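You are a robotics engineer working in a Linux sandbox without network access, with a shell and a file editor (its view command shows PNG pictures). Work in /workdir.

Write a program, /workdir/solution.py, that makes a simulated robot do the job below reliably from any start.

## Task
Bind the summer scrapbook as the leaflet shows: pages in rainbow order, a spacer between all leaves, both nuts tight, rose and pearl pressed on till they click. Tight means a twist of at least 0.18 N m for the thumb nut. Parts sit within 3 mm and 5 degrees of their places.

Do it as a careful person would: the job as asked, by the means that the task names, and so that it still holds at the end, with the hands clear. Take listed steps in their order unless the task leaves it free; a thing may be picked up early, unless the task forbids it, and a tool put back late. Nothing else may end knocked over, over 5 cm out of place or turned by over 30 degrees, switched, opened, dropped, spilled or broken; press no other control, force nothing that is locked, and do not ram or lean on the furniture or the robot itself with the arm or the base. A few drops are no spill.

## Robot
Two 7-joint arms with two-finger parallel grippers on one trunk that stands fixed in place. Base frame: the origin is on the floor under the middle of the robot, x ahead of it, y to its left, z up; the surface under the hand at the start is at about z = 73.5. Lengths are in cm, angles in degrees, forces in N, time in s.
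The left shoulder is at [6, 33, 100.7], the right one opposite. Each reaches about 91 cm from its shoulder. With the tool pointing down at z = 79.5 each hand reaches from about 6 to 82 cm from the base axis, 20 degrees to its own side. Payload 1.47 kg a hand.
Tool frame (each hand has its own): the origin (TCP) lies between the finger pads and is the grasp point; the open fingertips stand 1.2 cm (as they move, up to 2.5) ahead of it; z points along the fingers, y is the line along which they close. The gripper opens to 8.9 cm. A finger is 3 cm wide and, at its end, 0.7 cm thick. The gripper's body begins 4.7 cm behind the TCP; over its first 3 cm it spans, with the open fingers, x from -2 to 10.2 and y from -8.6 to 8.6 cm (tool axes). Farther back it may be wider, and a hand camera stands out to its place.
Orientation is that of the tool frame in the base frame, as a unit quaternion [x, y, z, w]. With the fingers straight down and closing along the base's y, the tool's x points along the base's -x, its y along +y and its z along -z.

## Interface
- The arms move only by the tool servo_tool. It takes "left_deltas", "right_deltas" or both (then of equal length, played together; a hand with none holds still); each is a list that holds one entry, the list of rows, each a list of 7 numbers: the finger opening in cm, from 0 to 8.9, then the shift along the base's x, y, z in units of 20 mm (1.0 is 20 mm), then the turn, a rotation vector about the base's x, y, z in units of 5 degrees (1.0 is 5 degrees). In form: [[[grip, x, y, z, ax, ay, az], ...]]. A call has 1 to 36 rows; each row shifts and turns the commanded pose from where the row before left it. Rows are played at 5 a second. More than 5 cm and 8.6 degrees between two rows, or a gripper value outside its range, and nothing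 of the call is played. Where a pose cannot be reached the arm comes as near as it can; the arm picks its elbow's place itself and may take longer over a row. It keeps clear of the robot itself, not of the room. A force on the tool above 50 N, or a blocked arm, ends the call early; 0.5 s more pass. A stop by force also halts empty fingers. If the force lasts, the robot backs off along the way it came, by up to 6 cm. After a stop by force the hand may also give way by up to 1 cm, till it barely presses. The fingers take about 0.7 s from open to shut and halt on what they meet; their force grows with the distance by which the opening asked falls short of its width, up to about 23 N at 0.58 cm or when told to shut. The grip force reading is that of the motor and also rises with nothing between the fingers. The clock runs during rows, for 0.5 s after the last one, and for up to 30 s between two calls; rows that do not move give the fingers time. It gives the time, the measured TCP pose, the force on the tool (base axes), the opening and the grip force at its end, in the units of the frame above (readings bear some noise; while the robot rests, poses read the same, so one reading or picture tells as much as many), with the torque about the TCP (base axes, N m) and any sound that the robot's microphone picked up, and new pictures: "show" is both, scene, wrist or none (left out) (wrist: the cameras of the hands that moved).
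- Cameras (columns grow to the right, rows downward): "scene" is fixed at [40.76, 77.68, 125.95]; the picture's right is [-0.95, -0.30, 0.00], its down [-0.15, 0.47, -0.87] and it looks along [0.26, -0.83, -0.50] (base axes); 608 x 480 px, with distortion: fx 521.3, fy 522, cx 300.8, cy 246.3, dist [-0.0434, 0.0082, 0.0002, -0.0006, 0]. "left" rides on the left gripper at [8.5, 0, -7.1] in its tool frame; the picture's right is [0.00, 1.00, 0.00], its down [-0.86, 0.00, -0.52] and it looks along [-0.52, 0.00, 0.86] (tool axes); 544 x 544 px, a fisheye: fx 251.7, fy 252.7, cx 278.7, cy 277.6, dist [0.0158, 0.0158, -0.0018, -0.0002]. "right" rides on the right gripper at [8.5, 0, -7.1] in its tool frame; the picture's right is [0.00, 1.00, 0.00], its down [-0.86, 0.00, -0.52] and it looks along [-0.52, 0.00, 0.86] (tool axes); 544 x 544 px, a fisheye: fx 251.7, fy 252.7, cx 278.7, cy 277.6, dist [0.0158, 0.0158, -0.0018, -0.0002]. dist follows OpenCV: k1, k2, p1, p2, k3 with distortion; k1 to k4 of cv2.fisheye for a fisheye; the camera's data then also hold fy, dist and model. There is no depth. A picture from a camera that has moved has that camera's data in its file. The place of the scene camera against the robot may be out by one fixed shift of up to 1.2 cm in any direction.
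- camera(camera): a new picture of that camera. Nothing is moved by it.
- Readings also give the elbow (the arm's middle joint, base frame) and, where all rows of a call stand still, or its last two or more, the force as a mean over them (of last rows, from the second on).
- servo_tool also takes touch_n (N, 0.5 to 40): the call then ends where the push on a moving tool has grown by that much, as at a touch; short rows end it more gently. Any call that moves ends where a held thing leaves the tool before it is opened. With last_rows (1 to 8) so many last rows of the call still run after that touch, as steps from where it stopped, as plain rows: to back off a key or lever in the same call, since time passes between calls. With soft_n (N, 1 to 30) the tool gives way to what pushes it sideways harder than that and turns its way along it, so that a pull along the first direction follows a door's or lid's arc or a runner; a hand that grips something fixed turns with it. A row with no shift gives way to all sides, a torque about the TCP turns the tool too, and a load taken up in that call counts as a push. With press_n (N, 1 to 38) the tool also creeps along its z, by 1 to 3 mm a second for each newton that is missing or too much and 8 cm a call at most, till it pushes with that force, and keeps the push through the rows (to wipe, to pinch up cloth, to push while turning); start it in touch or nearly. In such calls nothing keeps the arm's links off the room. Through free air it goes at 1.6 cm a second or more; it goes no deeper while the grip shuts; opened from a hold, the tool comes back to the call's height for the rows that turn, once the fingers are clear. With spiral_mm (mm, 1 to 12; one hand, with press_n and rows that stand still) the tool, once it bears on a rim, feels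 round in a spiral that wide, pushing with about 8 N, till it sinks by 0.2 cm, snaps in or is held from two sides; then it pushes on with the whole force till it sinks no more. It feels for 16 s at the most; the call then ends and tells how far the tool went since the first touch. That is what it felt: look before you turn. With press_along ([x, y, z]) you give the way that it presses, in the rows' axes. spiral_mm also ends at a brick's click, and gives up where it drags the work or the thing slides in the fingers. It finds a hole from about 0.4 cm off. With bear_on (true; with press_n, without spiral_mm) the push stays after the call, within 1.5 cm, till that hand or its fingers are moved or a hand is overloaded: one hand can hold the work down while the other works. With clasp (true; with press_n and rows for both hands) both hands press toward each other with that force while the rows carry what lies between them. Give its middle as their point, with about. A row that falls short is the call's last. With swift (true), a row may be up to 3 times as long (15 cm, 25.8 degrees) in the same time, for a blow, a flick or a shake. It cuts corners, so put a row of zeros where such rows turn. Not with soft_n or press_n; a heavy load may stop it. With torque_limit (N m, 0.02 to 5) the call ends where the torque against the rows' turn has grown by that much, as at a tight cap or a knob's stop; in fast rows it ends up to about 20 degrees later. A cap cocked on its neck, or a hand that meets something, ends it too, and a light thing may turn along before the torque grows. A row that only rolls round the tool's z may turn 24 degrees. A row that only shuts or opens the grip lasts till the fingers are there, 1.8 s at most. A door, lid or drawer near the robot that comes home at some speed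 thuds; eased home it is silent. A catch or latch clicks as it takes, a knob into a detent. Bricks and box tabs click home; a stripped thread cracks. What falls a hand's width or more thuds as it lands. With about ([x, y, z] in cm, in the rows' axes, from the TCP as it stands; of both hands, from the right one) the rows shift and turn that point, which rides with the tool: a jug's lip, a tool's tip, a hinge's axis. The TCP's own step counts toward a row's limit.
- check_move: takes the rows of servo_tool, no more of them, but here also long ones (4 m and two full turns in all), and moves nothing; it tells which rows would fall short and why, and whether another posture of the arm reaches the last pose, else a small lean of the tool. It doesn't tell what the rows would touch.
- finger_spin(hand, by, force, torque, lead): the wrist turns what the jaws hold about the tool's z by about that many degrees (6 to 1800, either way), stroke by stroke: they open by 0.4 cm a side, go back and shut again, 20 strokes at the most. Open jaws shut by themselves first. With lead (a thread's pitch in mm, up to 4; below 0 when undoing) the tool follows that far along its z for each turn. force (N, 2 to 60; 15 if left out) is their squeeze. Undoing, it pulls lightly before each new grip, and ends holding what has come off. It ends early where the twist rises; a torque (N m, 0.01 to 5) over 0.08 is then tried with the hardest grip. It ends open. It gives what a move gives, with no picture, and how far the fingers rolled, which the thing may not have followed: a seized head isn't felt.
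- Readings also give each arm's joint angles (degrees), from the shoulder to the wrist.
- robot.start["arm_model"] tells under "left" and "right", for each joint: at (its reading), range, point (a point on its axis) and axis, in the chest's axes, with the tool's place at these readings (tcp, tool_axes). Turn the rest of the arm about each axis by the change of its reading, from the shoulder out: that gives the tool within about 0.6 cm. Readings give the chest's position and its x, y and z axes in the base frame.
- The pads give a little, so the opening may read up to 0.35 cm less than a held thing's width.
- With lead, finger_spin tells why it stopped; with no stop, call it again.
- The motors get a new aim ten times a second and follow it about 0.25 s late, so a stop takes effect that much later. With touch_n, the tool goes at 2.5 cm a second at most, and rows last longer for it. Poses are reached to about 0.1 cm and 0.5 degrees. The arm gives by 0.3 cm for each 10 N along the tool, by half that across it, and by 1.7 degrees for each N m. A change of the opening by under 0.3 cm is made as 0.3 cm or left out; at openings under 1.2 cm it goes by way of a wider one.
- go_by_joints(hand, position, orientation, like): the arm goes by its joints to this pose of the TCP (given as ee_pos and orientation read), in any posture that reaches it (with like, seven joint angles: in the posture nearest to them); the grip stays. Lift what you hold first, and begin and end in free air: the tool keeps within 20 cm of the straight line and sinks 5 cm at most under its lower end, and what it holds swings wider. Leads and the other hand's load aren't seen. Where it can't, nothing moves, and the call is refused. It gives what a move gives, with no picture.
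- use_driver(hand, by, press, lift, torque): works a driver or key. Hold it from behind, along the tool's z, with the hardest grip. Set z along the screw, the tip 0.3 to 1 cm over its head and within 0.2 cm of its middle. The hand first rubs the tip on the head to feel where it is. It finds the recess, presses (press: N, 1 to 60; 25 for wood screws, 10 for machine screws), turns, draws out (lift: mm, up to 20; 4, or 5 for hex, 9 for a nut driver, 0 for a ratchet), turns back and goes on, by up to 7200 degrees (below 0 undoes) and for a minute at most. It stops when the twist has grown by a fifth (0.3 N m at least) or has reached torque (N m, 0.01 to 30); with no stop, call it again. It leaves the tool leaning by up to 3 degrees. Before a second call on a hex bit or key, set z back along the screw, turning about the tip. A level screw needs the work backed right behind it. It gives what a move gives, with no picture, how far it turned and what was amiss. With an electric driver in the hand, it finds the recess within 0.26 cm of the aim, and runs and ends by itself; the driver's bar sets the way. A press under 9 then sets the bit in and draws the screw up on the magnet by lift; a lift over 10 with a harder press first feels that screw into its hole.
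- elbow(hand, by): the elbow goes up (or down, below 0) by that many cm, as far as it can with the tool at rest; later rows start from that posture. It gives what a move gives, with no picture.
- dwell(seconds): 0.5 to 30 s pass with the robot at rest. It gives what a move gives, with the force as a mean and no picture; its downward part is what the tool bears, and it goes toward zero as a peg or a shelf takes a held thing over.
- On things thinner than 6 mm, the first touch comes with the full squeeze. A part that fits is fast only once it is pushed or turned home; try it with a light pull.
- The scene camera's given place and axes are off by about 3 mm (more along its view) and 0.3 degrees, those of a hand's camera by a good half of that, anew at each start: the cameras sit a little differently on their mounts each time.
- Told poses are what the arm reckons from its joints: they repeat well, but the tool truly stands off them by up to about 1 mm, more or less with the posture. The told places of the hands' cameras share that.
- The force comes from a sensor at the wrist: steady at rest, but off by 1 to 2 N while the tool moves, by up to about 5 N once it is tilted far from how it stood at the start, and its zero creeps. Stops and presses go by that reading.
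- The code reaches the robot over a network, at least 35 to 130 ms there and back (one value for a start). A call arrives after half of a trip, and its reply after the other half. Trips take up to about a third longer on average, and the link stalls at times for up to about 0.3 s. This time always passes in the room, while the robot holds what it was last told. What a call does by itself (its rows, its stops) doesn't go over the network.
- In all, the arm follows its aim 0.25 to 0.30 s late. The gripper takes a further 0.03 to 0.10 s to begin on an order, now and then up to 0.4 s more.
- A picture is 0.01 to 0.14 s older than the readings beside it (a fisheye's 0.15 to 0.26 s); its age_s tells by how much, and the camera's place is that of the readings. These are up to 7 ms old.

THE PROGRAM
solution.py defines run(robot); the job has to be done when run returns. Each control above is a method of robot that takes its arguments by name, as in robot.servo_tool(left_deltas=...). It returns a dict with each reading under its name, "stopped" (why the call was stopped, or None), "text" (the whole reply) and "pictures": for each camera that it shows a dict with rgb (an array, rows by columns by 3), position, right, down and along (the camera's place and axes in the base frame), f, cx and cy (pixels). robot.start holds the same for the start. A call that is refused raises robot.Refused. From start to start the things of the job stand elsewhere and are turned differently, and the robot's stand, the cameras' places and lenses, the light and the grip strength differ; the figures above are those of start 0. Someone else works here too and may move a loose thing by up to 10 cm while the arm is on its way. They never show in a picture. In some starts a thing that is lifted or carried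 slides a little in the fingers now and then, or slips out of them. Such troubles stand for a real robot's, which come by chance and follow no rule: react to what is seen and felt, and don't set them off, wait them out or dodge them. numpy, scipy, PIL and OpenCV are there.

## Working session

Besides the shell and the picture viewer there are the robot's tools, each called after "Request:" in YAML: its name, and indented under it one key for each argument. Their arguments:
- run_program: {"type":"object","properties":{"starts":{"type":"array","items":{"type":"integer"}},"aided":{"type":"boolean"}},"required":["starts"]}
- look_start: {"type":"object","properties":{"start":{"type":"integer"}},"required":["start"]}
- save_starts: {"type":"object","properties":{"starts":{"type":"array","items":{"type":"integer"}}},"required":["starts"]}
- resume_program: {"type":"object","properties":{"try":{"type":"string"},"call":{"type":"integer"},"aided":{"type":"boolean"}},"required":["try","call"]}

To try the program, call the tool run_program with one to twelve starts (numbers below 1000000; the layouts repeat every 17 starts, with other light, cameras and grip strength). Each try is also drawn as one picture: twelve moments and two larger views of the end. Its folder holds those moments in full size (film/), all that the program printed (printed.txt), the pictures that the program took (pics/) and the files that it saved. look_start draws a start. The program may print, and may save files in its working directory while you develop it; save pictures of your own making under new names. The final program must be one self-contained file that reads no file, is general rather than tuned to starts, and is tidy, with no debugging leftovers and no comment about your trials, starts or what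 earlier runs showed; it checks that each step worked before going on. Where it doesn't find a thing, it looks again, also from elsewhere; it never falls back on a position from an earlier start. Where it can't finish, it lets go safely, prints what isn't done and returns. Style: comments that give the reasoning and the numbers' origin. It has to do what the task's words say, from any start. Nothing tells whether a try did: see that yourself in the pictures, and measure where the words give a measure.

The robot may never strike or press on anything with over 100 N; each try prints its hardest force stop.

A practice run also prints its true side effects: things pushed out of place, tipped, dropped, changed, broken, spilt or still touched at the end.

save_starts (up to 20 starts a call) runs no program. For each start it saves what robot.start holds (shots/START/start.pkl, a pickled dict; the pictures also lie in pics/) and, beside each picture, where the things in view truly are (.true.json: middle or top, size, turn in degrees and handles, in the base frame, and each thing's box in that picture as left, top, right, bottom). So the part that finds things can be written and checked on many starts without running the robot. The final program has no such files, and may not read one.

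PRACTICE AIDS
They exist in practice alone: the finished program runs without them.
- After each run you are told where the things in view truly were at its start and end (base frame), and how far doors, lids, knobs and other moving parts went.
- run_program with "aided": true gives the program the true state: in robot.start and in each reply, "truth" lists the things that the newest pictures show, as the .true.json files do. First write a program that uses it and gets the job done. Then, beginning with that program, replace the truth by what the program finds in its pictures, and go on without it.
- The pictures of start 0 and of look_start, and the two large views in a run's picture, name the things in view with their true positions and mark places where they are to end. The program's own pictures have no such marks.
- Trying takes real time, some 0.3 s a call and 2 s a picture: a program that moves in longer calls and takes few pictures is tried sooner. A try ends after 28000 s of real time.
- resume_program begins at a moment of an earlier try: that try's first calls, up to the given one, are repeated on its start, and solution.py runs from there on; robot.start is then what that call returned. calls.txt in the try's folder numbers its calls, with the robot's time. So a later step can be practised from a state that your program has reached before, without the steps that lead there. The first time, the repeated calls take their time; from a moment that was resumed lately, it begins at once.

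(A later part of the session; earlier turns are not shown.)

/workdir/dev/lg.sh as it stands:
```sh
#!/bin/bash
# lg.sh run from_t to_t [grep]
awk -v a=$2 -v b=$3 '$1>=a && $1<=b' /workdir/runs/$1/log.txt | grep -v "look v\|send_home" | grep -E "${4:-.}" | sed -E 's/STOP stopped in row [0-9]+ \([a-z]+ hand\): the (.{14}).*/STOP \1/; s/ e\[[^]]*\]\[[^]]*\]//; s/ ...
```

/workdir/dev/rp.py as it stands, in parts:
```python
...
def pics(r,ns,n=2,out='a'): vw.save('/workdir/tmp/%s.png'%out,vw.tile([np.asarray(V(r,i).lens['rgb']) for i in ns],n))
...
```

```bash
cd /workdir/dev; cat src/65_pick* src/70_bind* src/75_fasten* src/85_run*
```

```text
# ---------------------------------------------------------------------------
# Picking up and putting down.
# ---------------------------------------------------------------------------

def at_rest(sighting):
    """The part's pose, rid of what is likelier an error of the fit; None if it has to be laid anew."""
    shape, frame = sighting.shape, sighting.frame
    if isinstance(shape, Flat):
        return levelled(frame) if tilt_of(frame) < 3 else frame
    # With bare mat all round, a round part has nothing to lean on.
    bare = mat_share(circle(24) * (shape.radius + 0.6) + sighting.middle, sighting.views[:1]) > 0.8
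    if tilt_of(frame) > (35 if bare else 8) or abs(sighting.middle[2] - shape.middle[2] - MAT_Z) > 0.3:
        return None
    return Sighting(shape, at_height(pose(sighting.middle), MAT_Z), sighting.views, (1, 1) + (0.001,) * 4, 0.3).frame


def drag_clear(bench, sighting):
    """Slides a part that leaves no room for a finger 4 cm out into the open, under the shut fingertips."""
    shape, middle = sighting.shape, sighting.middle
    if sighting.bottom < MAT_Z - 0.45:
        away = -sum(mat_share(middle + way * [[1.5], [3], [5]], sighting.views) * way for way in circle(16))
    else:
        away = (middle - apply(bench.book, BACK.middle)) * [1, 1, 0]
    spot = UP * (middle[2] - sighting.bottom if isinstance(shape, Round) else shape.zs[1])
    base = inverse(sighting.frame) @ pose(middle)
    # With the tool leaning, the fingertips' lower corner gets in close to the book.
    holds = [Hold(arm, shape, (spot, heading, 0.0), lean, 1.2 * np.sign(lean), base)
             for arm, heading, lean in itertools.product(bench.arms, range(0, 360, 30), (-40, -25, 0, 25, 40))]
    hold = cheapest(bench, sighting, holds, [(0, shifted(sighting.frame, 4 * unit(away)))])
    if hold is None:
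        raise Setback(f"the {shape.name} lies out of reach")
    arm, tool = hold.arm, hold.tool_for(sighting.frame)
    arm.opening = 0
    bench.traces[shape].append(middle + 3 * unit(away))
    bench.go_over(arm, raised(tool))
    if arm.feel(shifted(tool, UP), step=0.5) or arm.feel(shifted(tool, -UP)):
        arm.follow(arm.way([shifted(arm.aim, 4 * unit(away))], 0.3), touch_n=8)
    arm.move(raised(arm.aim))


def fetch(bench, seat):
    """Finds a loose part for this seat and takes it. Gives False if the part lay so that it had
    to be laid anew first: tipped over, cramped, or out of reach of the hand that can seat it."""
    def arm_for_lead(lead):
        hold = direct_hold(bench, lead, seat)
        return hold.arm if hold else bench.nearest_arm(lead.middle)

    sighting = first_found(bench.searches(seat.shape, arm_for_lead), seat.shape)
    frame, hold = at_rest(sighting), None
    if sum(apart(tool, pose(sighting.middle)) < 4 for tool in bench.failed) > 2:
        bench.failed.clear()
        drag_clear(bench, sighting)
        return False
    if frame is not None:
        sighting.frame = frame
        hold = direct_hold(bench, sighting, seat)
    if hold is None or hold.cramped:
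        other = righting_hold(bench, sighting)
        if other and not (hold and other.cramped):
            other.rest = other.goal
            pick_up(bench, sighting, other)
            let_go(bench)
            return False
    if hold is None:
        drag_clear(bench, sighting)
        return False
    ordinary = tilt_of(frame) < 3 and sighting.bottom < MAT_Z + 2
    hold.rest = frame if ordinary else shifted(levelled(frame), free_spot(bench, sighting) - sighting.middle)
    pick_up(bench, sighting, hold)
    return True


def last_look(bench, sighting, arm):
    """The part's pose as seen from just over it, for somebody may have moved it meanwhile."""
    shape, view = sighting.shape, arm.look()
    checks = (Sighting(shape, sighting.frame, [view], (1, 1, 0.1, 1, 1, 3), reach) for reach in (0.25, 0.6))
    if any(check.support > 0.55 and norm(check.middle - sighting.middle) < 0.8 for check in checks):
        if isinstance(shape, Flat):
            return at_rest(Sighting(shape, sighting.frame, [*sighting.views, view], shape.spreads, 0.4))
    elif norm(bench.doubted - sighting.middle) > 0.5:
        # If it is then found at the same place again, it only shows badly from here.
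        bench.doubted = sighting.middle
        raise Setback(f"the {shape.name} has moved")
    return sighting.frame


def pick_up(bench, sighting, hold):
    """Takes the part and lifts it to travelling height."""
    shape, arm, tool = hold.shape, hold.arm, hold.tool_for(sighting.frame)
    back_off = sighting.frame[:3, :3] @ hold.back_off
    leads = bench.leads.setdefault(shape, [])
    leads.insert(0, sighting)
    arm.opening = min(hold.width + PLAY, WIDEST)
    with bench.trying(tool):
        bench.go_over(arm, above(shifted(tool, back_off)))
        if arm.feel(shifted(tool, back_off), step=0.5):
            raise Setback(f"something is in the way over the {shape.name}")
    source = last_look(bench, sighting, arm)
    tool = hold.tool_for(source)
    with bench.trying(tool):
        arm.follow(arm.way([shifted(tool, back_off), tool], 0.15), touch_n=3)
        if (arm.tool - tool)[:3, 3] @ unit(back_off) > hold.slack:
            raise Setback(f"the fingers do not get down beside the {shape.name}")
        bench.hold = hold
        arm.grip(hold.width - SQUEEZE)
        if not hold.firm:
            raise Setback(f"the fingers missed the {shape.name}")
    leads.remove(sighting)
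    hold.held = inverse(arm.tool) @ source
    hold.held[1, 3] -= apply(hold.held, hold.spot)[1]  # the jaws have centred it
    # A part that leans is levelled only once it is clear of everything.
    top = raised(hold.tool_for(levelled(source)) if tilt_of(source) < 20 else arm.aim)
    arm.move(shifted(arm.aim, 0.5 * UP), shifted(arm.aim, 2 * UP), top)


def remeasure(hold, view):
    """Follows a part that has slid between the pads. They keep it square to their closing line."""
    if not hold.firm:
        raise Setback(f"the {hold.shape.name} slipped out of the fingers")
    if hold.shape in (ROSE, PEARL):
        return  # half hidden, their soft outlines tell less than the pick did
    # Mostly it has not moved; a wider search has to fit clearly better to be believed.
    refine = 0.25 if isinstance(hold.shape, Flat) and not hold.measured else 0.002
    best = None
    for spread, swing, reach in ((refine, 0.2, 0.25), (0.3, 1, 0.3), (0.6, 5, 0.6), (1.2, 15, 1.2)):
        spreads = (spread, min(spread, 0.2), spread, min(spread, 0.3), swing, min(spread, 0.3))
        sighting = Sighting(hold.shape, hold.held, [view.from_tool()], spreads, reach)
        if best is None or sighting.support > best.support + 0.1:
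            best = sighting
    if best.support < 0.5:
        raise Setback(f"the {hold.shape.name} does not show in the fingers")
    hold.held, hold.measured = best.frame, True


def release(bench):
    """Opens only a little, for the parts on the cover stand close together."""
    hold, bench.hold = bench.hold, None
    bench.traces[hold.shape].append(apply(hold.arm.tool @ hold.held, hold.shape.middle))
    hold.arm.grip(hold.width + 0.6)
    hold.arm.move(shifted(hold.arm.aim, UP), above(shifted(hold.arm.aim, UP)))


def let_go(bench):
    """Takes what the hand still carries to its resting place, lowers it until it touches, and lets go."""
    hold = bench.hold
    if hold is None:
        return
    if hold.firm and hold.rest is not None:
        arm, tool = hold.arm, hold.tool_for(hold.rest)
        # Should the hand not get there, the part is put down where it is.
        with contextlib.suppress(Setback):
            bench.go_over(arm, pose(above(arm.aim)[:3, 3], tool[:3, :3]))
            arm.move(raised(tool))
        with contextlib.suppress(Setback):
            if hold.firm and not arm.feel(at_height(arm.aim, tool[2, 3] + 2), step=0.4):
                arm.feel(at_height(arm.aim, tool[2, 3] - 2))
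    release(bench)


# ---------------------------------------------------------------------------
# Putting a part on its posts or its peg.
# ---------------------------------------------------------------------------

def look_past(bench, hold, points, aside):
    """A picture of some points from over them, with the hand turned as it will be at the goal and
    drawn back until they show past what it holds. The arm's and the camera's errors then cancel."""
    tool = raised(hold.tool_for(hold.goal))
    ahead = unit(tool[:3, 0] * [1, 1, 0])
    across = np.cross(UP, ahead)
    corners = apply(tool @ hold.held, hold.shape.cloud)
    eye = apply(tool, CAMERA_PLACE)
    back = min((points @ ahead).min() - (corners @ ahead).max() - 1.5, (points.mean(0) - eye) @ ahead)
    sideways = (points.mean(0) - aside * bench.book[:3, 1] - eye) @ across
    bench.go_over(hold.arm, bench.within_reach(hold.arm, shifted(tool, back * ahead + sideways * across)), step=3)
    return hold.arm.look()


def sight_goal(bench, hold, seat):
    """Measures the seat's landmark, for the book has play in its brackets, and moves the goal with it."""
    frame = bench.book @ seat.landmark_place
    # From a little to one side the posts show their shafts, not just their ends.
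    aside = 3.5 if isinstance(seat.landmark, Posts) else 0.0
    view = look_past(bench, hold, apply(frame, [[x, 0, 0] for x in seat.landmark.xs]), aside)
    remeasure(hold, view)
    yaw, reach = (0.001, 0.5) if isinstance(seat.landmark, Round) else (0.5, 0.3)
    found = Sighting(seat.landmark, frame, [view], (0.5, 0.5, 0.01, 0.01, 0.01, yaw), reach)
    if found.support < 0.5:
        raise Setback("the book is not where it was")
    change = found.frame @ inverse(frame)
    hold.goal, bench.book = change @ hold.goal, change @ bench.book


def work_in(hold, free):
    """Feels for the way in under a light push. A hole clears a post's shaft by only 0.6 mm, about
    as much as the arm and the camera each err. `free` is the force reading in free air."""
    arm = hold.arm
    if hold.shape.block:
        # The robot's spiral also turns the tool, and that would swing a leaf's far holes and drag the
        # book along. So a leaf is rubbed round in three small circles, pressed down by 1.2 mm (2 N).
        leaf, phase = arm.aim @ hold.held, np.linspace(0, 1, 28)[1:] * np.pi
        radius = 0.15 * np.sqrt(abs(np.sin(phase)))
        steps = zip(radius * np.cos(6 * phase), radius * np.sin(6 * phase), 0.8 * np.sin(4 * phase))
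        arm.follow([hold.tool_for(nudged(leaf, [x, y, -0.12, 0, 0, yaw])) for x, y, yaw in steps])
    else:
        arm.follow([arm.aim] * 3, press_n=max(free[2] + 3, 1), press_along=[0, 0, -1], spiral_mm=3)
    # Whatever still pushes sideways comes from the posts, which yield about as much as the arm.
    arm.follow([shifted(arm.aim, 2 * GIVE * (arm.force - free) * [1, 1, 0])] * 2)


def thread(bench, seat):
    """Brings the held part down over its posts or its peg and lets go of it there."""
    hold, arm = bench.hold, bench.hold.arm
    for _ in range(3):
        sight_goal(bench, hold, seat)
        arm.move(raised(hold.tool_over(0)), hold.tool_over(seat.entry + 0.8))
        remeasure(hold, arm.look())
        arm.move(hold.tool_over(seat.entry + 0.35))
        free = arm.force
        stops = []
        while sum(stop < hold.rise + 0.12 for stop in stops) < 3:
            if arm.feel(shifted(arm.aim, (seat.safe - hold.rise) * UP)) and hold.rise > seat.safe + 0.1:
                work_in(hold, free)
            if hold.rise <= seat.safe + 0.1:
                return lower(bench)
            stops.append(hold.rise)
        # It has stuck at one height three times, so it is lifted and aimed anew.
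        arm.move(shifted(arm.aim, 0.35 * UP))
        # A round part that pulls at the book, which weighs 4 N, has caught after all.
        if isinstance(hold.shape, Round) and arm.force[2] < free[2] - 1.2:
            return lower(bench)
        arm.move(raised(arm.aim), step=0.3)
    raise Setback(f"the {hold.shape.name} does not go on")


def lower(bench):
    """The rest of the way is straight down."""
    hold, arm = bench.hold, bench.hold.arm
    end = shifted(arm.aim, -hold.rise * UP)
    for _ in range(3):
        if hold.rise > 0.7:
            arm.feel(shifted(end, 0.4 * UP), step=0.3)
    arm.feel(shifted(end, -0.15 * UP))
    release(bench)


def seen_in_seat(bench, seat, views):
    """The sighting of the part in its seat, or None if the views do not show it there."""
    shape, frame = seat.shape.on_posts(), bench.book @ seat.place
    # Tight nuts squeeze the spacers, which lifts the leaves' fore edges; so heights are left a little free.
    sighting = Sighting(shape, frame, views, (0.2, 0.2, 0.05, 0.2, 0.2, 1), 0.4)
    paint = paint_share(shape.paint, apply(sighting.frame, shape.face), views)
    # A round part that is not on its post or peg has to lie a whole radius from it.
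    near = norm(difference(frame, sighting.frame)[:3]) < (0.8 if isinstance(shape, Round) else 0.4)
    return sighting if min(sighting.support, sighting.weakest) > 0.5 and paint > 0.2 and near else None


def find_seated(bench, seat):
    """Looks whether a part is in its seat; if not, again from all sides, as the book may have been shifted."""
    middle = apply(bench.book @ seat.place, seat.shape.middle)
    arm = bench.arm_for(middle)
    sighting = seen_in_seat(bench, seat, [bench.look_down(arm, middle)])
    if sighting:
        return sighting
    views = bench.look_round(arm, apply(bench.book, BACK.middle))
    leaves = [(BACK, np.eye(4))] + [(s.shape.on_posts(), s.place) for s in bench.filled if s.shape.block]
    leaf, place = leaves[-1]
    fits = [Sighting(leaf, bench.book @ place, views, leaf.spreads, reach) for reach in (0.5, 1, 2)]
    top = max(fits, key=lambda s: s.support)
    if top.support > 0.75:
        bench.book = levelled(top.frame) @ inverse(place)
    return seen_in_seat(bench, seat, views)


def put_on(bench, seat):
    """Fetches a part and puts it in its seat, and tries again if it is not seen there afterwards."""
    for _ in range(12):
        carried = False
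        try:
            carried = fetch(bench, seat)
            if carried:
                thread(bench, seat)
        except Setback as setback:
            print(setback)
            let_go(bench)
        if carried and find_seated(bench, seat):
            bench.traces[seat.shape].pop()
            bench.failed.clear()
            return bench.filled.append(seat)
    raise Setback(f"the {seat.shape.name} could not be put in its place")


def put_on_again(bench, seat):
    """For a part that has come off its seat before it was fastened."""
    bench.filled.remove(seat)
    bench.traces[seat.shape].append((bench.book @ seat.place)[:3, 3])
    put_on(bench, seat)


# ---------------------------------------------------------------------------
# The nuts and the ornaments.
# ---------------------------------------------------------------------------

PITCH = 0.1    # of the posts' thread
TWIST = 0.25   # N m; 0.18 is asked for, and the wrist's reading may be off by 0.05
SWING = 52     # a stroke turns a nut from this far on one side to as far on the other


def stroke_hold(bench, nut):
    """The most upright hold in which a hand can make a whole stroke; its goal is the stroke's middle."""
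    for lean in range(0, 28, 2):
        for arm in sorted(bench.arms, key=lambda arm: arm.parked):
            hold = Hold(arm, NUT, NUT.holds[0], lean)
            hold.goal = spun(pose(nut), arm.bearing(nut))
            if all(arm.spare_reach(raised(hold.tool_for(spun(hold.goal, a)))) > 0.7 for a in (-SWING, SWING)):
                return hold
    raise Setback("no hand can turn the thumb nut")


def straddle_nut(bench, seat):
    """Puts the open fingers round a nut that sits on its post, turned back for a stroke."""
    hold = stroke_hold(bench, (bench.book @ seat.place)[:3, 3])
    arm, tool = hold.arm, hold.tool_for(spun(hold.goal, SWING))
    view = bench.look_down(arm, hold.goal[:3, 3])
    arm.opening = hold.width + PLAY
    arm.move(raised(tool), shifted(tool, 1.6 * UP))
    nut = Sighting(NUT, hold.goal, [view, arm.look()], (0.3, 0.3, 0.3, 0.01, 0.01, 0.01))
    if nut.support < 0.5:
        raise Setback("the thumb nut is not on its post")
    hold.goal, bench.hold = nut.frame, hold
    if arm.feel(hold.tool_for(spun(hold.goal, SWING)), 0.15) and (arm.tool @ hold.held)[2, 3] > hold.goal[2, 3] + 0.3:
        raise Setback("the fingers do not get down beside the thumb nut")


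def sweep(hold, start, end, pitch, **options):
    """Turns the tool about the post, not about its own axis, since it may have to lean to reach."""
    angles = np.linspace(start, end, int(abs(end - start) / 8) + 2)[1:]
    frames = [shifted(spun(hold.goal, angle), UP * pitch * (angle - start) / 360) for angle in angles]
    return hold.arm.follow([hold.tool_for(frame) for frame in frames], **options)


def turn_home(bench):
    """Stroke by stroke, until three in a row end on the twist asked for. It takes about six turns."""
    hold, arm, stiff = bench.hold, bench.hold.arm, 0
    for _ in range(30):
        arm.grip(hold.width - SQUEEZE)
        if not hold.firm:
            raise Setback("the thumb nut is not between the fingers")
        stopped = sweep(hold, SWING, -SWING, PITCH, torque_limit=TWIST)
        stiff = stiff + 1 if stopped and "torque" in stopped else 0
        if stiff == 3:
            return release(bench)
        end, strain = difference(hold.goal, arm.tool @ hold.held)[5], arm.force
        arm.grip(hold.width + PLAY)
        # The force that goes as the fingers open tells how far off the post's axis they were.
        correction = np.clip(GIVE * (strain - arm.force), -0.05, 0.05)
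        hold.goal = shifted(hold.goal, correction + UP * PITCH * (end - SWING) / 360)
        sweep(hold, end, SWING, 0)
    raise Setback("the thumb nut does not get tight")


def tighten(bench, seat):
    for _ in range(4):
        try:
            straddle_nut(bench, seat)
            return turn_home(bench)
        except Setback as setback:
            print(setback)
            let_go(bench)
        if not find_seated(bench, seat):
            put_on_again(bench, seat)
    raise Setback("the thumb nut could not be tightened")


def touch_ornament(bench, seat):
    """Sets the shut fingertips on an ornament. Gives the arm and its force reading in free air,
    or None if the ornament is gone or stands on the end of its peg."""
    ornament = find_seated(bench, seat)
    if ornament is None:
        return None
    top = (bench.book @ seat.place)[2, 3] + seat.shape.zs[1]
    tool = at_height(pose(ornament.middle, facing(0)), top + finger_reach(0))
    arm = min(bench.arms, key=lambda arm: (arm.spare_reach(raised(tool)) < 1, arm.parked))
    arm.opening = 0
    bench.go_over(arm, raised(tool))
    free = arm.force
    arm.feel(shifted(tool, -UP))
    return (arm, free) if arm.tool[2, 3] < tool[2, 3] + seat.safe else None


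def press_home(bench, seat):
    """Presses an ornament onto its peg, ever harder until it clicks."""
    wanted = sum(s.landmark is PEG for s in bench.filled)
    for _ in range(3):
        if bench.clicks >= wanted:
            return
        touch = touch_ornament(bench, seat)
        if touch is None:
            put_on_again(bench, seat)
            continue
        arm, free = touch
        # Such fits are said to take up to 35 N. The arm yields sideways under the push, which is taken back.
        for force in (6, 12, 18, 24, 30, 34, 38, 38):
            if bench.clicks < wanted:
                arm.follow([shifted(arm.aim, GIVE * (arm.force - free) * [1, 1, 0])] * 12, press_n=force)
        arm.follow([shifted(arm.aim, 3 * UP)] * 3)  # part of this only takes the push off
    if bench.clicks < wanted:
        raise Setback(f"the {seat.shape.name} did not click")


# ---------------------------------------------------------------------------
# The job.
# ---------------------------------------------------------------------------

def run(robot):
    bench, seats = Bench(robot), list(leaflet_order())
    steps = [(put_on, seat) for seat in seats if seat.landmark is not PEG]
    steps += [(tighten, seat) for seat in seats if seat.shape is NUT]
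    steps += [(step, seat) for seat in seats if seat.landmark is PEG for step in (put_on, press_home)]
    try:
        bench.get_ready()
        while steps:
            step, seat = steps[0]
            step(bench, seat)
            steps.pop(0)
    except (Setback, Missing) as trouble:
        print(trouble)
    with contextlib.suppress(Setback):
        let_go(bench)
    for arm in bench.arms:
        with contextlib.suppress(Setback):
            bench.send_home(arm)
    undone = ", ".join(f"{step.__name__.replace('_', ' ')} the {seat.shape.name}" for step, seat in steps)
    print(f"Not done: {undone}." if steps else "The scrapbook is bound.")
```

```bash
cd /workdir/dev; W=260 ./lg.sh 038_start66 545 600; cat ../runs/038_start66/printed.txt | tail -30 | cut -c1-250; ls ../runs/038_start66/pics | tail -5; ls ../runs/038_start66 | grep '^v' | tail -4; cat rp.py; cat hooks.py
```

```text
 547.9 #272 R command<move [57.27 -6.72 86.71] rv[-0.2 0. ] yaw -0.1 F [0.7, 0.3, 0.4] Tz 0.0 gap 1.61 20.8 
 547.9 fit134 spacer remeasure<sight_goal [67] [-0.06 0.04 1.86] rv[0.1 0.1] yaw 0.2 d [-0.03 0.04 0. ] [0. 0.1 0.1] sup 1.00 weak 1.00 vis 0.56 paint 0.70 0.00
 547.9 fit135 spacer remeasure<sight_goal [67] [-0.03 0.04 1.81] rv[0.1 0.5] yaw 0.2 d [0.01 0.04 -0.05] [0. 0.5 0.1] sup 1.00 weak 1.00 vis 0.56 paint 0.70 0.00
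 547.9 fit136 spacer remeasure<sight_goal [67] [-0.01 0.04 1.79] rv[0.1 0.6] yaw 0.2 d [0.02 0.04 -0.07] [0. 0.6 0.1] sup 1.00 weak 1.00 vis 0.56 paint 0.69 0.00
 547.9 fit137 spacer remeasure<sight_goal [67] [-0.01 0.04 1.79] rv[0.1 0.6] yaw 0.2 d [0.02 0.04 -0.07] [0. 0.6 0.1] sup 1.00 weak 1.00 vis 0.56 paint 0.69 0.00
 547.9 fit138 posts sight_goal<thread [67] [66.3 -3.22 74.9 ] rv[0. 0.] yaw -0.2 d [-0. -0.01 0. ] [0. 0. 0.1] sup 0.88 weak 0.83 vis 1.00 
 550.1 #274 R command<move [66.33 -3.2 85.21] rv[-0.2 0. ] yaw -0.1 F [0.6, 0.3, 0.3] Tz 0.0 gap 1.61 21.2 
 550.1 fit139 spacer remeasure<thread [68] [-0.06 0.04 1.86] rv[0.1 0.2] yaw 0.2 d [0. -0. 0.] [0. 0.1 -0. ] sup 1.00 weak 1.00 vis 0.56 paint 0.76 0.00
 550.1 fit140 spacer remeasure<thread [68] [-0.05 0.01 1.86] rv[0.1 0.4] yaw 0.2 d [0.01 -0.03 -0. ] [0. 0.3 0. ] sup 1.00 weak 1.00 vis 0.56 paint 0.75 0.00
 550.1 fit141 spacer remeasure<thread [68] [-0.04 0.01 1.85] rv[0.1 0.5] yaw 0.2 d [0.02 -0.03 -0.01] [0. 0.4 0. ] sup 1.00 weak 1.00 vis 0.56 paint 0.75 0.00
 550.1 fit142 spacer remeasure<thread [68] [-0.04 0.01 1.84] rv[0.1 0.5] yaw 0.2 d [0.02 -0.03 -0.01] [0. 0.4 0. ] sup 1.00 weak 1.00 vis 0.56 paint 0.75 0.00
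 551.6 #276 R command<move [66.34 -3.18 84.82] rv[-0.2 0. ] yaw -0.1 F [0.6, 0.2, 0.2] Tz -0.01 gap 1.61 21.3 
 556.5 #277 R command<feel [66.38 -3.18 82.78] rv[-0.2 0. ] yaw -0.1 F [0.6, 0.3, 0.4] Tz 0.0 gap 1.61 20.9 
 557.9 #278 R command<feel [66.37 -3.15 81.7 ] rv[-0.2 0. ] yaw -0.1 F [0.7, 0.4, 0.5] Tz 0.0 gap 1.61 20.9 
 559.8 #279 R command<feel [66.39 -3.16 81.33] rv[-0.2 0. ] yaw -0.1 F [-0.1, -0.1, 3.0] Tz 0.01 gap 1.61 21.1 
 559.8 RELEASE spacer [0.03 0.02 -0.03 -0.12 -0.18 -0.09] [-0.1 -0.1 3. ]
 561.0 #280 R command<grip [66.4 -3.17 81.27] rv[0.1 0.3] yaw -0.1 F [0.8, 0.0, 1.3] Tz -0.01 gap 2.2 0.2 
 562.6 #281 R command<move [66.34 -3.16 86.76] rv[0.2 0.5] yaw -0.1 F [0.6, 0.2, 0.3] Tz 0.0 gap 2.2 0.0 
 564.5 #282 R command<move [58.68 -6.94 86.72] rv[-0.1 -0.2] yaw 26.4 F [0.8, 0.2, 0.2] Tz -0.01 gap 8.87 0.0 
 564.5 fit143 spacer seen_in_seat<find_seated [69] [66.27 -3.17 79.51] rv[0. 0.] yaw -0.3 d [-0.03 0.06 0.01] [-0. 0. -0.1] sup 0.98 weak 0.98 vis 1.00 paint 0.91 0.05
 564.5 STATE 11 call 283
 564.5 ===== 11 put_on violet page
 564.5 spot violet page 0 ['[66.2 8.5 75.4] 0.86'] 0.8s
 564.5 spot violet page 2 ['[66.4 7.9 75.4] 0.79'] 0.8s
 564.5 hold direct_hold<arm_for_lead violet page right w 7.00 cost 6.1+0.4 from [66.07 6.95 77.42] [-0. -3. 0.] to [66.18 -10.12 81.69] [-0. -3. -0.] tilt 0>0 0.0s
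 568.6 #284 R command<move [58.84 4.27 86.71] rv[-0.1 0.2] yaw 30.1 F [0.7, 0.1, 0.2] Tz 0.0 gap 8.87 0.1 
 568.6 fit144 violet page recognise<inspect [70] [66.36 13.34 75.6 ] rv[0.1 0.2] yaw -0.2 d [0.2 -0.49 0.22] [0.5 0.4 -0.3] sup 1.00 weak 1.00 vis 1.00 paint 0.88 0.06
 568.6 hold direct_hold<fetch violet page right w 7.00 cost 5.6+0.4 from [66.24 6.44 77.59] [-0. -3. -0.] to [66.18 -10.12 81.69] [-0. -3. -0.] tilt 0>0 0.0s
 570.9 #286 R command<move [66.26 6.47 86.75] rv[-0.2 -3.1] yaw -0.1 F [0.5, 0.2, 0.3] Tz -0.01 gap 8.09 0.0 
 574.8 #287 R command<feel [66.23 6.43 78.9 ] rv[-0.2 -3.1] yaw -0.1 F [0.6, 0.2, 0.4] Tz 0.0 gap 8.09 0.0 
 574.8 fit145 violet page last_look<pick_up [71] [66.35 13.4 75.62] rv[0.1 0. ] yaw -0.3 d [-0.01 0.06 0.02] [0.1 0. -0.1] sup 1.00 weak 1.00 vis 0.80 paint 0.81 0.03
 574.8 fit146 violet page last_look<pick_up [70, 71] [66.36 13.37 75.65] rv[0.2 0. ] yaw -0.2 d [-0.01 0.02 0.05] [0.2 0. 0. ] sup 1.00 weak 1.00 vis 0.90 paint 0.85 0.05
 577.6 #289 R command<pick_up [66.24 6.44 77.72] rv[-0.1 -3.1] yaw -0.1 F [0.7, 0.2, 0.3] Tz 0.0 gap 8.09 0.1 
 579.1 #290 R command<grip [66.44 6.48 78.15] rv[0.6 -3. ] yaw -0.2 F [1.9, -0.2, 5.1] Tz -0.01 gap 6.23 1.5 
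 579.1 PRINT the fingers missed the violet page
 579.1 RELEASE violet page [0.26 16.62 -3.47 0.58 0.02 0.01] [1.9 -0.2 5.1]
 580.8 #291 R command<grip [66.44 6.45 78.18] rv[0.7 -2.9] yaw -0.1 F [0.7, 0.2, 0.2] Tz 0.0 gap 7.6 0.1 
 582.6 #292 R command<move [66.24 6.48 86.26] rv[-0. -3.] yaw -0.1 F [0.7, 0.0, 0.2] Tz -0.01 gap 7.6 0.1 
 582.6 PRINT the right hand did not arrive: it fell short
 589.0 #294 R command<park go_by_joints [40.06 -51.98 99.52] rv[0.1 -0.2] yaw -0.0 F [0.7, 0.1, 0.2] Tz -0.01 gap 7.6 0.1 
 589.0 PRINT Not done: put on the violet page, put on the spacer, put on the front cover, put on the binding bar, put on the thumb nut, put on the thumb nut, tighten the thumb nut, tighten the thumb nut, put on the rose, press home the rose, put on the pearl, 
 589.0 END
579 the fingers missed the violet page
583 the right hand did not arrive: it fell short
589 Not done: put on the violet page, put on the spacer, put on the front cover, put on the binding bar, put on the thumb nut, put on the thumb nut, tighten the thumb nut, tighten the thumb nut, put on the rose, press home the rose, put on the pearl,
324_right.png
326_right.json
326_right.png
330_right.json
330_right.png
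v068.pkl
v069.pkl
v070.pkl
v071.pkl
import glob,time,sys,pickle,functools
for f in sorted(glob.glob('/workdir/dev/src/*.py')): exec(compile(open(f).read(),f,'exec'))
import vw
np.set_printoptions(precision=2,suppress=True,linewidth=170)
SH={s.name:s for s in PAGES+[BACK,FRONT,SPACER,BAR,NUT,ROSE,PEARL,PEG]}
def RD(r): return glob.glob('/workdir/runs/'+r)[0]+'/'
@functools.lru_cache(40)
def V(r,n):
    d,tool,gap,mount,grey=pickle.load(open(RD(r)+'v%03d.pkl'%n,'rb')); d['rgb']=cv2.imdecode(d['rgb'],1); v=View(d,tool,gap,mount,grey); v.n=n
    if RD(r).split('/')[-2][:3] in ('012','013'):
        side='left' if ' L ' in LASTSIDE(r,n) else 'right'
        v=View(d,tool,gap,mount,None if n in (1,2) else V(r,1 if side=='left' else 2).grey[:2]); v.n=n
    return v
def LASTSIDE(r,n):
    L=open(RD(r)+'log.txt').read().split('look v%03d'%n)[0].splitlines()
    return [l for l in L if ' #' in l][-1][:16]
@functools.lru_cache(40)
def SG(r): return pickle.load(open(RD(r)+'sightings.pkl','rb'))
def S(r,i):
    name,cov,f0,f1,vs,intool=SG(r)[i]
    return (Posts(cov) if name=='posts' else SH[name]),f0,f1,[V(r,n).from_tool() if intool else V(r,n) for n in vs]
def draw(view,items,size=420,margin=1.25,gain=1.2):
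    P=np.vstack([view.project(apply(f,Edges(view,s,f,.05).points)) for s,f in items]); P=np.clip(P,0,543)
    c=(P.max(0)+P.min(0))/2; h=max(np.ptp(P,axis=0).max()/2*margin,20); k=size/2/h
    M=np.array([[k,0,size/2-k*c[0]],[0,k,size/2-k*c[1]]]); im=vw.bright(cv2.warpAffine(np.asarray(view.lens['rgb']),M,(size,size),flags=cv2.INTER_CUBIC),gain)
    for shape,frame in items:
        e=Edges(view,shape,frame,0.05); m=e.misses(frame)
        for p,mm,w,sn in zip(view.project(apply(frame,e.points)),m,e.weights,e.seen):
            cv2.circle(im,tuple(np.rint(M@[*p,1]).astype(int)),1,(0,0,255) if not sn else (0,255,0) if w>0 and abs(mm)<1.3 else (255,0,0),-1)
    return im
def show(r,ids,n=3,out='a',**k):
    ims=[]
    for i in ids:
        rr,i=i if isinstance(i,tuple) else (r,i)
        sh,f0,f1,vs=S(rr,i); im=draw(vs[-1],[(sh,f1)],**k); cv2.putText(im,str(i),(5,18),0,.6,(255,255,0)); ims.append(im)
    vw.save('/workdir/tmp/%s.png'%out,vw.tile(ims,n))
def pics(r,ns,n=2,out='a'): vw.save('/workdir/tmp/%s.png'%out,vw.tile([np.asarray(V(r,i).lens['rgb']) for i in ns],n))
def found(view,shape,frame,reach,size=640):
    e=Edges(view,shape,frame,reach); P=np.clip(view.project(apply(frame,e.points)),0,543)
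    c=(P.max(0)+P.min(0))/2; h=max(np.ptp(P,axis=0).max()/2*1.2,25); k=size/2/h
    M=np.array([[k,0,size/2-k*c[0]],[0,k,size/2-k*c[1]]]); im=vw.bright(cv2.warpAffine(np.asarray(view.lens['rgb']),M,(size,size),flags=cv2.INTER_CUBIC),1.2)
    for p,w in zip(e.pixels,e.weights):
        if w>0: cv2.circle(im,tuple(np.rint(M@[*p,1]).astype(int)),1,(0,255,0),-1)
    return im
def crop(view,point,half,size=300,gain=1.2):
    c=view.project(np.array([point],float))[0]; h=half*view.lens['f']/norm(view.camera[:3,3]-point); k=size/2/h
    M=np.array([[k,0,size/2-k*c[0]],[0,k,size/2-k*c[1]]]); return vw.bright(cv2.warpAffine(np.asarray(view.lens['rgb']),M,(size,size),flags=cv2.INTER_CUBIC),gain)
def tiles(ims,n,out='a'): vw.save('/workdir/tmp/%s.png'%out,vw.tile(ims,n))


# ======================= DEV HOOKS (not part of the final file) =======================
import pickle as _pk, time as _time, sys as _sys, builtins as _bi
np.set_printoptions(precision=2, suppress=True, linewidth=200)
_LOG = open('log.txt', 'w', buffering=1)
_S = dict(calls=0, pics=0, t=0.0, views=[], bench=None, quiet=0)
def log(*a): _bi.print('%6.1f' % _S['t'], *a, file=_LOG)
def print(*a):
    log('PRINT', *a); _bi.print('%.0f' % _S['t'], *a)
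def _f(fr): return '%s rv%s yaw %.1f' % (fr[:3, 3], np.round(turn_between(UP * np.sign(fr[2, 2]), fr[:3, 2])[:2], 1), yaw_of(fr))
def _who(n=2):
    f = _sys._getframe(n); names = []
    while f and len(names) < 2:
        if f.f_code.co_name not in ('follow', 'call', 'w', '<listcomp>', '<genexpr>'): names.append(f.f_code.co_name)
        f = f.f_back
    return '<'.join(names)
class _Robot:
    def __init__(s, r): s._r = r; s.start = r.start; s.Refused = r.Refused
    def __getattr__(s, name):
        def w(**k):
            _S['calls'] += 1
            r = getattr(s._r, name)(**k)
            if name in ('camera', 'check_move'): return r
            _S['t'] = r['t']; side = k.get('hand') or ('left' if 'left_deltas' in k else 'right')
            fr = pose(r[side + '_ee_pos'], Rotation.from_quat(r[side + '_orientation']).as_matrix())
            ex = {a: v for a, v in r.items() if not a.startswith(('left', 'right', 'chest', 'stopped')) and a not in ('text', 't', 'pictures', 'truth', 'arm_model')}
            arm = [a for a in _S['bench'].arms if a.side == side][0] if _S['bench'] else None
            err = 'e%s%s' % (fr[:3, 3] - arm.aim[:3, 3], np.round(turn_vector(fr[:3, :3] @ arm.aim[:3, :3].T), 1)) if arm and name == 'servo_tool' else ''
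            log('#%d' % _S['calls'], side[0].upper(), _who(), '' if name == 'servo_tool' else name, _f(fr), err, 'F', r[side + '_wrist_force'], 'Tz', r[side + '_wrist_torque'][2], 'gap', r[side + '_finger_gap'], r[side + '_grip_force'],
                ('STOP ' + r['stopped'][:110]) if r['stopped'] else '', ex or '', 'OUT-OF-REACH' if 'out of reach' in r['text'] else '')
            return r
        return w
_look = Arm.look
def _look2(s):
    v = _look(s); v.n = _S['pics']; _S['pics'] += 1
    d = dict(v.lens); d['rgb'] = cv2.imencode('.png', np.asarray(d['rgb']))[1]
    _pk.dump((d, s.tool, s.gap, s.mount, s.grey), open('v%03d.pkl' % v.n, 'wb')); log('  look v%03d' % v.n, _who()); return v
Arm.look = _look2
_binit = Bench.__init__
def _binit2(s, r): _binit(s, r); _S['bench'] = s
Bench.__init__ = _binit2
_sinit = Sighting.__init__
_SG = []
def _sinit2(s, shape, frame, views, *a, **k):
    _sinit(s, shape, frame, views, *a, **k)
    if not _S['quiet']:
        name = getattr(shape, 'name', 'posts'); intool = bool(np.allclose(views[0].tool, np.eye(4)))
        _SG.append((name, getattr(shape, 'covered', None), frame, s.frame, [v.n for v in views], intool)); _pk.dump(_SG, open('sightings.pkl', 'wb'))
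        log('    fit%d' % (len(_SG) - 1), name, _who(), [v.n for v in views], _f(s.frame), 'd', s.frame[:3, 3] - frame[:3, 3], np.round(turn_vector(s.frame[:3, :3] @ frame[:3, :3].T), 1), 'sup %.2f weak %.2f vis %.2f' % (s.support, s.weakest, s.in_view),
            'paint %.2f %.2f' % tuple(paint_share(shape.paint, apply(s.frame, p), views) for p in (shape.face, shape.halo)) if hasattr(shape, 'face') else '')
Sighting.__init__ = _sinit2
_spot = Bench.spot
def _spot2(s, shape, view, *a, **k):
    _S['quiet'] += 1; t = _time.process_time(); r = _spot(s, shape, view, *a, **k); _S['quiet'] -= 1
    if r: log('    spot', shape.name, view.n, ['%s %.2f' % (np.round(x.middle, 1), x.merit) for x in r], '%.1fs' % (_time.process_time() - t))
    return r
Bench.spot = _spot2
_ch = cheapest
def cheapest(bench, sg, *a, **k):
    t = _time.process_time(); h = _ch(bench, sg, *a, **k)
    if h is None: log('  hold NONE', _who()); return h
    a, b = h.tool_for(sg.frame), h.tool_for(h.goal)
    log('  hold', _who(), h.shape.name, h.arm.side, 'w %.2f' % h.width, 'cost %.1f+%.1f' % (h.cost, awkwardness(bench, h.arm, b, h.width + PLAY)), 'CRAMPED' * bool(h.cramped), 'from', a[:3, 3], np.round(attitude(a)), 'to', b[:3, 3], np.round(attitude(b)), 'tilt %.0f>%.0f' % (tilt_of(sg.frame), tilt_of(h.goal)), '%.1fs' % (_time.process_time() - t)); return h
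_id = identify
def identify(shape, rough, views):
    _S['quiet'] += 1; t = _time.process_time(); r = _id(shape, rough, views); _S['quiet'] -= 1
    log('  identify', shape.name, [v.n for v in views], np.round(apply(rough, shape.middle), 1), r and 'FOUND %s t%.0f s%.2f w%.2f m%.2f' % (r.middle, tilt_of(r.frame), r.support, r.weakest, r.merit), '%.1fs' % (_time.process_time() - t)); return r
_cm = camera_mount
def camera_mount(*a):
    m = _cm(*a); log('  mount', m[:3, 3], turn_vector(m[:3, :3])); return m
def _save(bench, tag):
    log('STATE', tag, 'call', _S['calls'])
    _pk.dump(dict(book=bench.book, filled=len(bench.filled), clicks=[a.clicks for a in bench.arms], arms=[(a.mount, a.grey, a.parked, a.opening, a.aim) for a in bench.arms]), open('state_%s.pkl' % tag, 'wb'))
def _restore(robot, f):
    d = _pk.load(open(f, 'rb')) if isinstance(f, str) else f
    if 'left_ee_pos' not in robot.start: robot.start = robot.dwell(seconds=0.5)
    if 'arm_model' not in robot.start: robot.start['arm_model'] = {'left': {'point': [[6, 33, 0]]}, 'right': {'point': [[6, -33, 0]]}}
    b = Bench(robot); b.book, b.filled = d['book'], list(leaflet_order())[:d.get('filled', 15)]
    for a, x, c in zip(b.arms, d['arms'], d.get('clicks', (0, 0))): a.mount, a.grey, a.parked, a.opening, a.aim = x; a.clicks = c
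    for a in b.arms:
        if norm(difference(a.aim, a.tool)[:3]) > 0.3: a.aim = a.tool; a.parked = apart(a.tool, a.home) < 2; a.opening = min(a.gap, WIDEST)
    return b
def _steps():
    seats = list(leaflet_order())
    return [(put_on, s) for s in seats[:-2]] + [(tighten, s) for s in seats if s.shape is NUT] + [(f, s) for s in seats[-2:] for f in (put_on, press_home)]
def work(bench, steps):
    for step, seat in steps: step(bench, seat)
def _wrap(f):
    def g(bench, seat):
        _S['step'] = _S.get('step', -1) + 1
        _save(bench, str(_S['step'])); log('=====', _S['step'], f.__name__, seat.shape.name); return f(bench, seat)
    g.__name__ = f.__name__; return g
put_on, tighten, press_home = _wrap(put_on), _wrap(tighten), _wrap(press_home)
_work_in = work_in
def work_in(h, free):
    log('  TOUCH', h.shape.name, difference(h.goal, h.arm.tool @ h.held), h.arm.force - free); _work_in(h, free)
    log('  WORKED', h.shape.name, difference(h.goal, h.arm.tool @ h.held), h.arm.force - free)
_release = release
def release(bench):
    h = bench.hold; log('  RELEASE', h.shape.name, difference(h.goal, h.arm.tool @ h.held), h.arm.force); _release(bench)
_run = run
def run(robot): _run(_Robot(robot)); log('END')
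```

```bash
cd /workdir/dev; cat > t1.py <<'E'
from rp import *
pics('038_start66',[70,71])
E
python t1.py; grep -h "page last_look<pick_up \[[0-9]*, " ../runs/038_start66/log.txt | cut -c1-200; grep -E "page" ../runs/038_start66/log.txt | grep "recognise<inspect"| cut -c1-200; grep mount ../runs/038_start66/log.txt; grep -B0 -A2 "page last_look<pick_up \[[0-9]*, " ../runs/038_start66/log.txt | grep "#" | sed -E 's/ e\[[^]]*\]\[[^]]*\]//' | cut -c1-170
```

```text
 147.4     fit16 red page last_look<pick_up [20, 21] [53.5  29.44 75.55] rv[0.1 0. ] yaw -0.0 d [ 0.01 -0.02 -0.07] [ 0.1  0.  -0. ] sup 0.97 weak 0.95 vis 0.90 paint 0.90 0.05
 243.4     fit42 orange page last_look<pick_up [30, 31] [ 53.48 -19.62  75.61] rv[0.5 0. ] yaw -0.2 d [ 0.    0.02 -0.  ] [0.5 0.  0. ] sup 1.00 weak 0.99 vis 0.90 paint 0.85 0.06
 338.9     fit68 yellow page last_look<pick_up [40, 41] [53.57 13.37 75.64] rv[0.3 0. ] yaw -0.2 d [-0.    0.02  0.06] [0.3 0.  0. ] sup 1.00 weak 1.00 vis 0.90 paint 0.80 0.06
 422.4     fit94 green page last_look<pick_up [50, 51] [ 53.47 -35.59  75.62] rv[0.2 0. ] yaw -0.3 d [-0.    0.01  0.02] [0.2 0.  0. ] sup 0.99 weak 0.99 vis 0.90 paint 0.92 0.03
 505.1     fit120 blue page last_look<pick_up [60, 61] [53.03 -3.12 75.54] rv[0.1 0.1] yaw -0.3 d [-0.   -0.   -0.04] [ 0.1  0.1 -0. ] sup 1.00 weak 1.00 vis 0.90 paint 0.84 0.03
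 574.8     fit146 violet page last_look<pick_up [70, 71] [66.36 13.37 75.65] rv[0.2 0. ] yaw -0.2 d [-0.01  0.02  0.05] [0.2 0.  0. ] sup 1.00 weak 1.00 vis 0.90 paint 0.85 0.05
 133.8     fit14 red page recognise<inspect [20] [53.49 29.45 75.62] rv[-0.  -0.1] yaw -0.0 d [ 0.01 -0.4   0.08] [-0.  -0.8  0.3] sup 0.98 weak 0.97 vis 1.00 paint 0.96 0.04
 237.7     fit40 orange page recognise<inspect [30] [ 53.48 -19.64  75.61] rv[0.1 0. ] yaw -0.3 d [-0.04  0.06  0.31] [ 0.5  1.2 -0.4] sup 1.00 weak 1.00 vis 1.00 paint 0.88 0.03
 333.0     fit66 yellow page recognise<inspect [40] [53.57 13.35 75.57] rv[0.1 0.1] yaw -0.3 d [ 0.12 -0.49  0.17] [ 0.5  1.  -0.4] sup 1.00 weak 1.00 vis 1.00 paint 0.83 0.05
 416.0     fit92 green page recognise<inspect [50] [ 53.47 -35.6   75.61] rv[0.1 0.1] yaw -0.3 d [-0.04  0.04  0.19] [-0.1 -1.6  0. ] sup 0.99 weak 0.98 vis 1.00 paint 0.96 0.05
 499.1     fit118 blue page recognise<inspect [60] [53.03 -3.11 75.58] rv[0.1 0.1] yaw -0.3 d [-0.08  0.1   0.16] [-0.   0.2  0. ] sup 1.00 weak 1.00 vis 1.00 paint 0.88 0.05
 568.6     fit144 violet page recognise<inspect [70] [66.36 13.34 75.6 ] rv[0.1 0.2] yaw -0.2 d [ 0.2  -0.49  0.22] [ 0.5  0.4 -0.3] sup 1.00 weak 1.00 vis 1.00 paint 0.88 0.06
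  52.6   mount [-0.19  0.14 -0.18] [ 0.01 -0.    0.16]
  73.7   mount [ 0.29 -0.1  -0.19] [-0.05 -0.05 -0.01]
 150.2 #68 R command<pick_up  [53.87 22.52 77.64] rv[ 0.1 -8.8] yaw -0.2 F [0.2, -0.2, 0.2] Tz 0.01 gap 8.09 0.1   
 152.1 #69 R command<grip  [53.87 22.52 77.68] rv[-0.  -8.8] yaw -0.2 F [0.3, 0.0, 0.4] Tz 0.01 gap 7.01 27.5   
 246.2 #115 R command<pick_up  [ 53.43 -26.58  77.51] rv[ 0.1 -0.2] yaw -0.1 F [0.0, 0.2, 0.6] Tz 0.0 gap 8.09 0.0   
 248.2 #116 R command<grip  [ 53.45 -26.57  77.53] rv[ 0.1 -0.2] yaw -0.1 F [0.2, 0.2, 0.7] Tz -0.01 gap 7.01 27.8   
 341.7 #162 R command<pick_up  [53.54  6.45 77.56] rv[-0.1  0. ] yaw -0.2 F [0.3, 0.2, 0.7] Tz -0.02 gap 8.09 0.1   
 343.5 #163 R command<grip  [53.54  6.45 77.59] rv[-0.1  0. ] yaw -0.2 F [0.4, 0.2, 0.8] Tz -0.01 gap 7.01 27.1   
 425.3 #206 R command<pick_up  [ 53.37 -42.54  77.55] rv[-0.2 -0.1] yaw -0.3 F [0.3, -0.1, 0.6] Tz -0.02 gap 8.09 0.1   
 427.1 #207 R command<grip  [ 53.37 -42.54  77.56] rv[-0.2 -0.1] yaw -0.3 F [0.3, -0.1, 0.6] Tz -0.02 gap 7.01 27.6   
 507.9 #249 R command<pick_up  [53.   -9.97 77.5 ] rv[-0.1  0.1] yaw -0.2 F [0.5, 0.2, 0.4] Tz -0.01 gap 8.09 0.0   
 509.7 #250 R command<grip  [53.   -9.98 77.52] rv[-0.1  0.1] yaw -0.2 F [0.8, 0.2, 0.5] Tz -0.01 gap 7.01 27.3   
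 577.6 #289 R command<pick_up  [66.24  6.44 77.72] rv[-0.1 -3.1] yaw -0.1 F [0.7, 0.2, 0.3] Tz 0.0 gap 8.09 0.1   
 579.1 #290 R command<grip  [66.44  6.48 78.15] rv[ 0.6 -3. ] yaw -0.2 F [1.9, -0.2, 5.1] Tz -0.01 gap 6.23 1.5   
```

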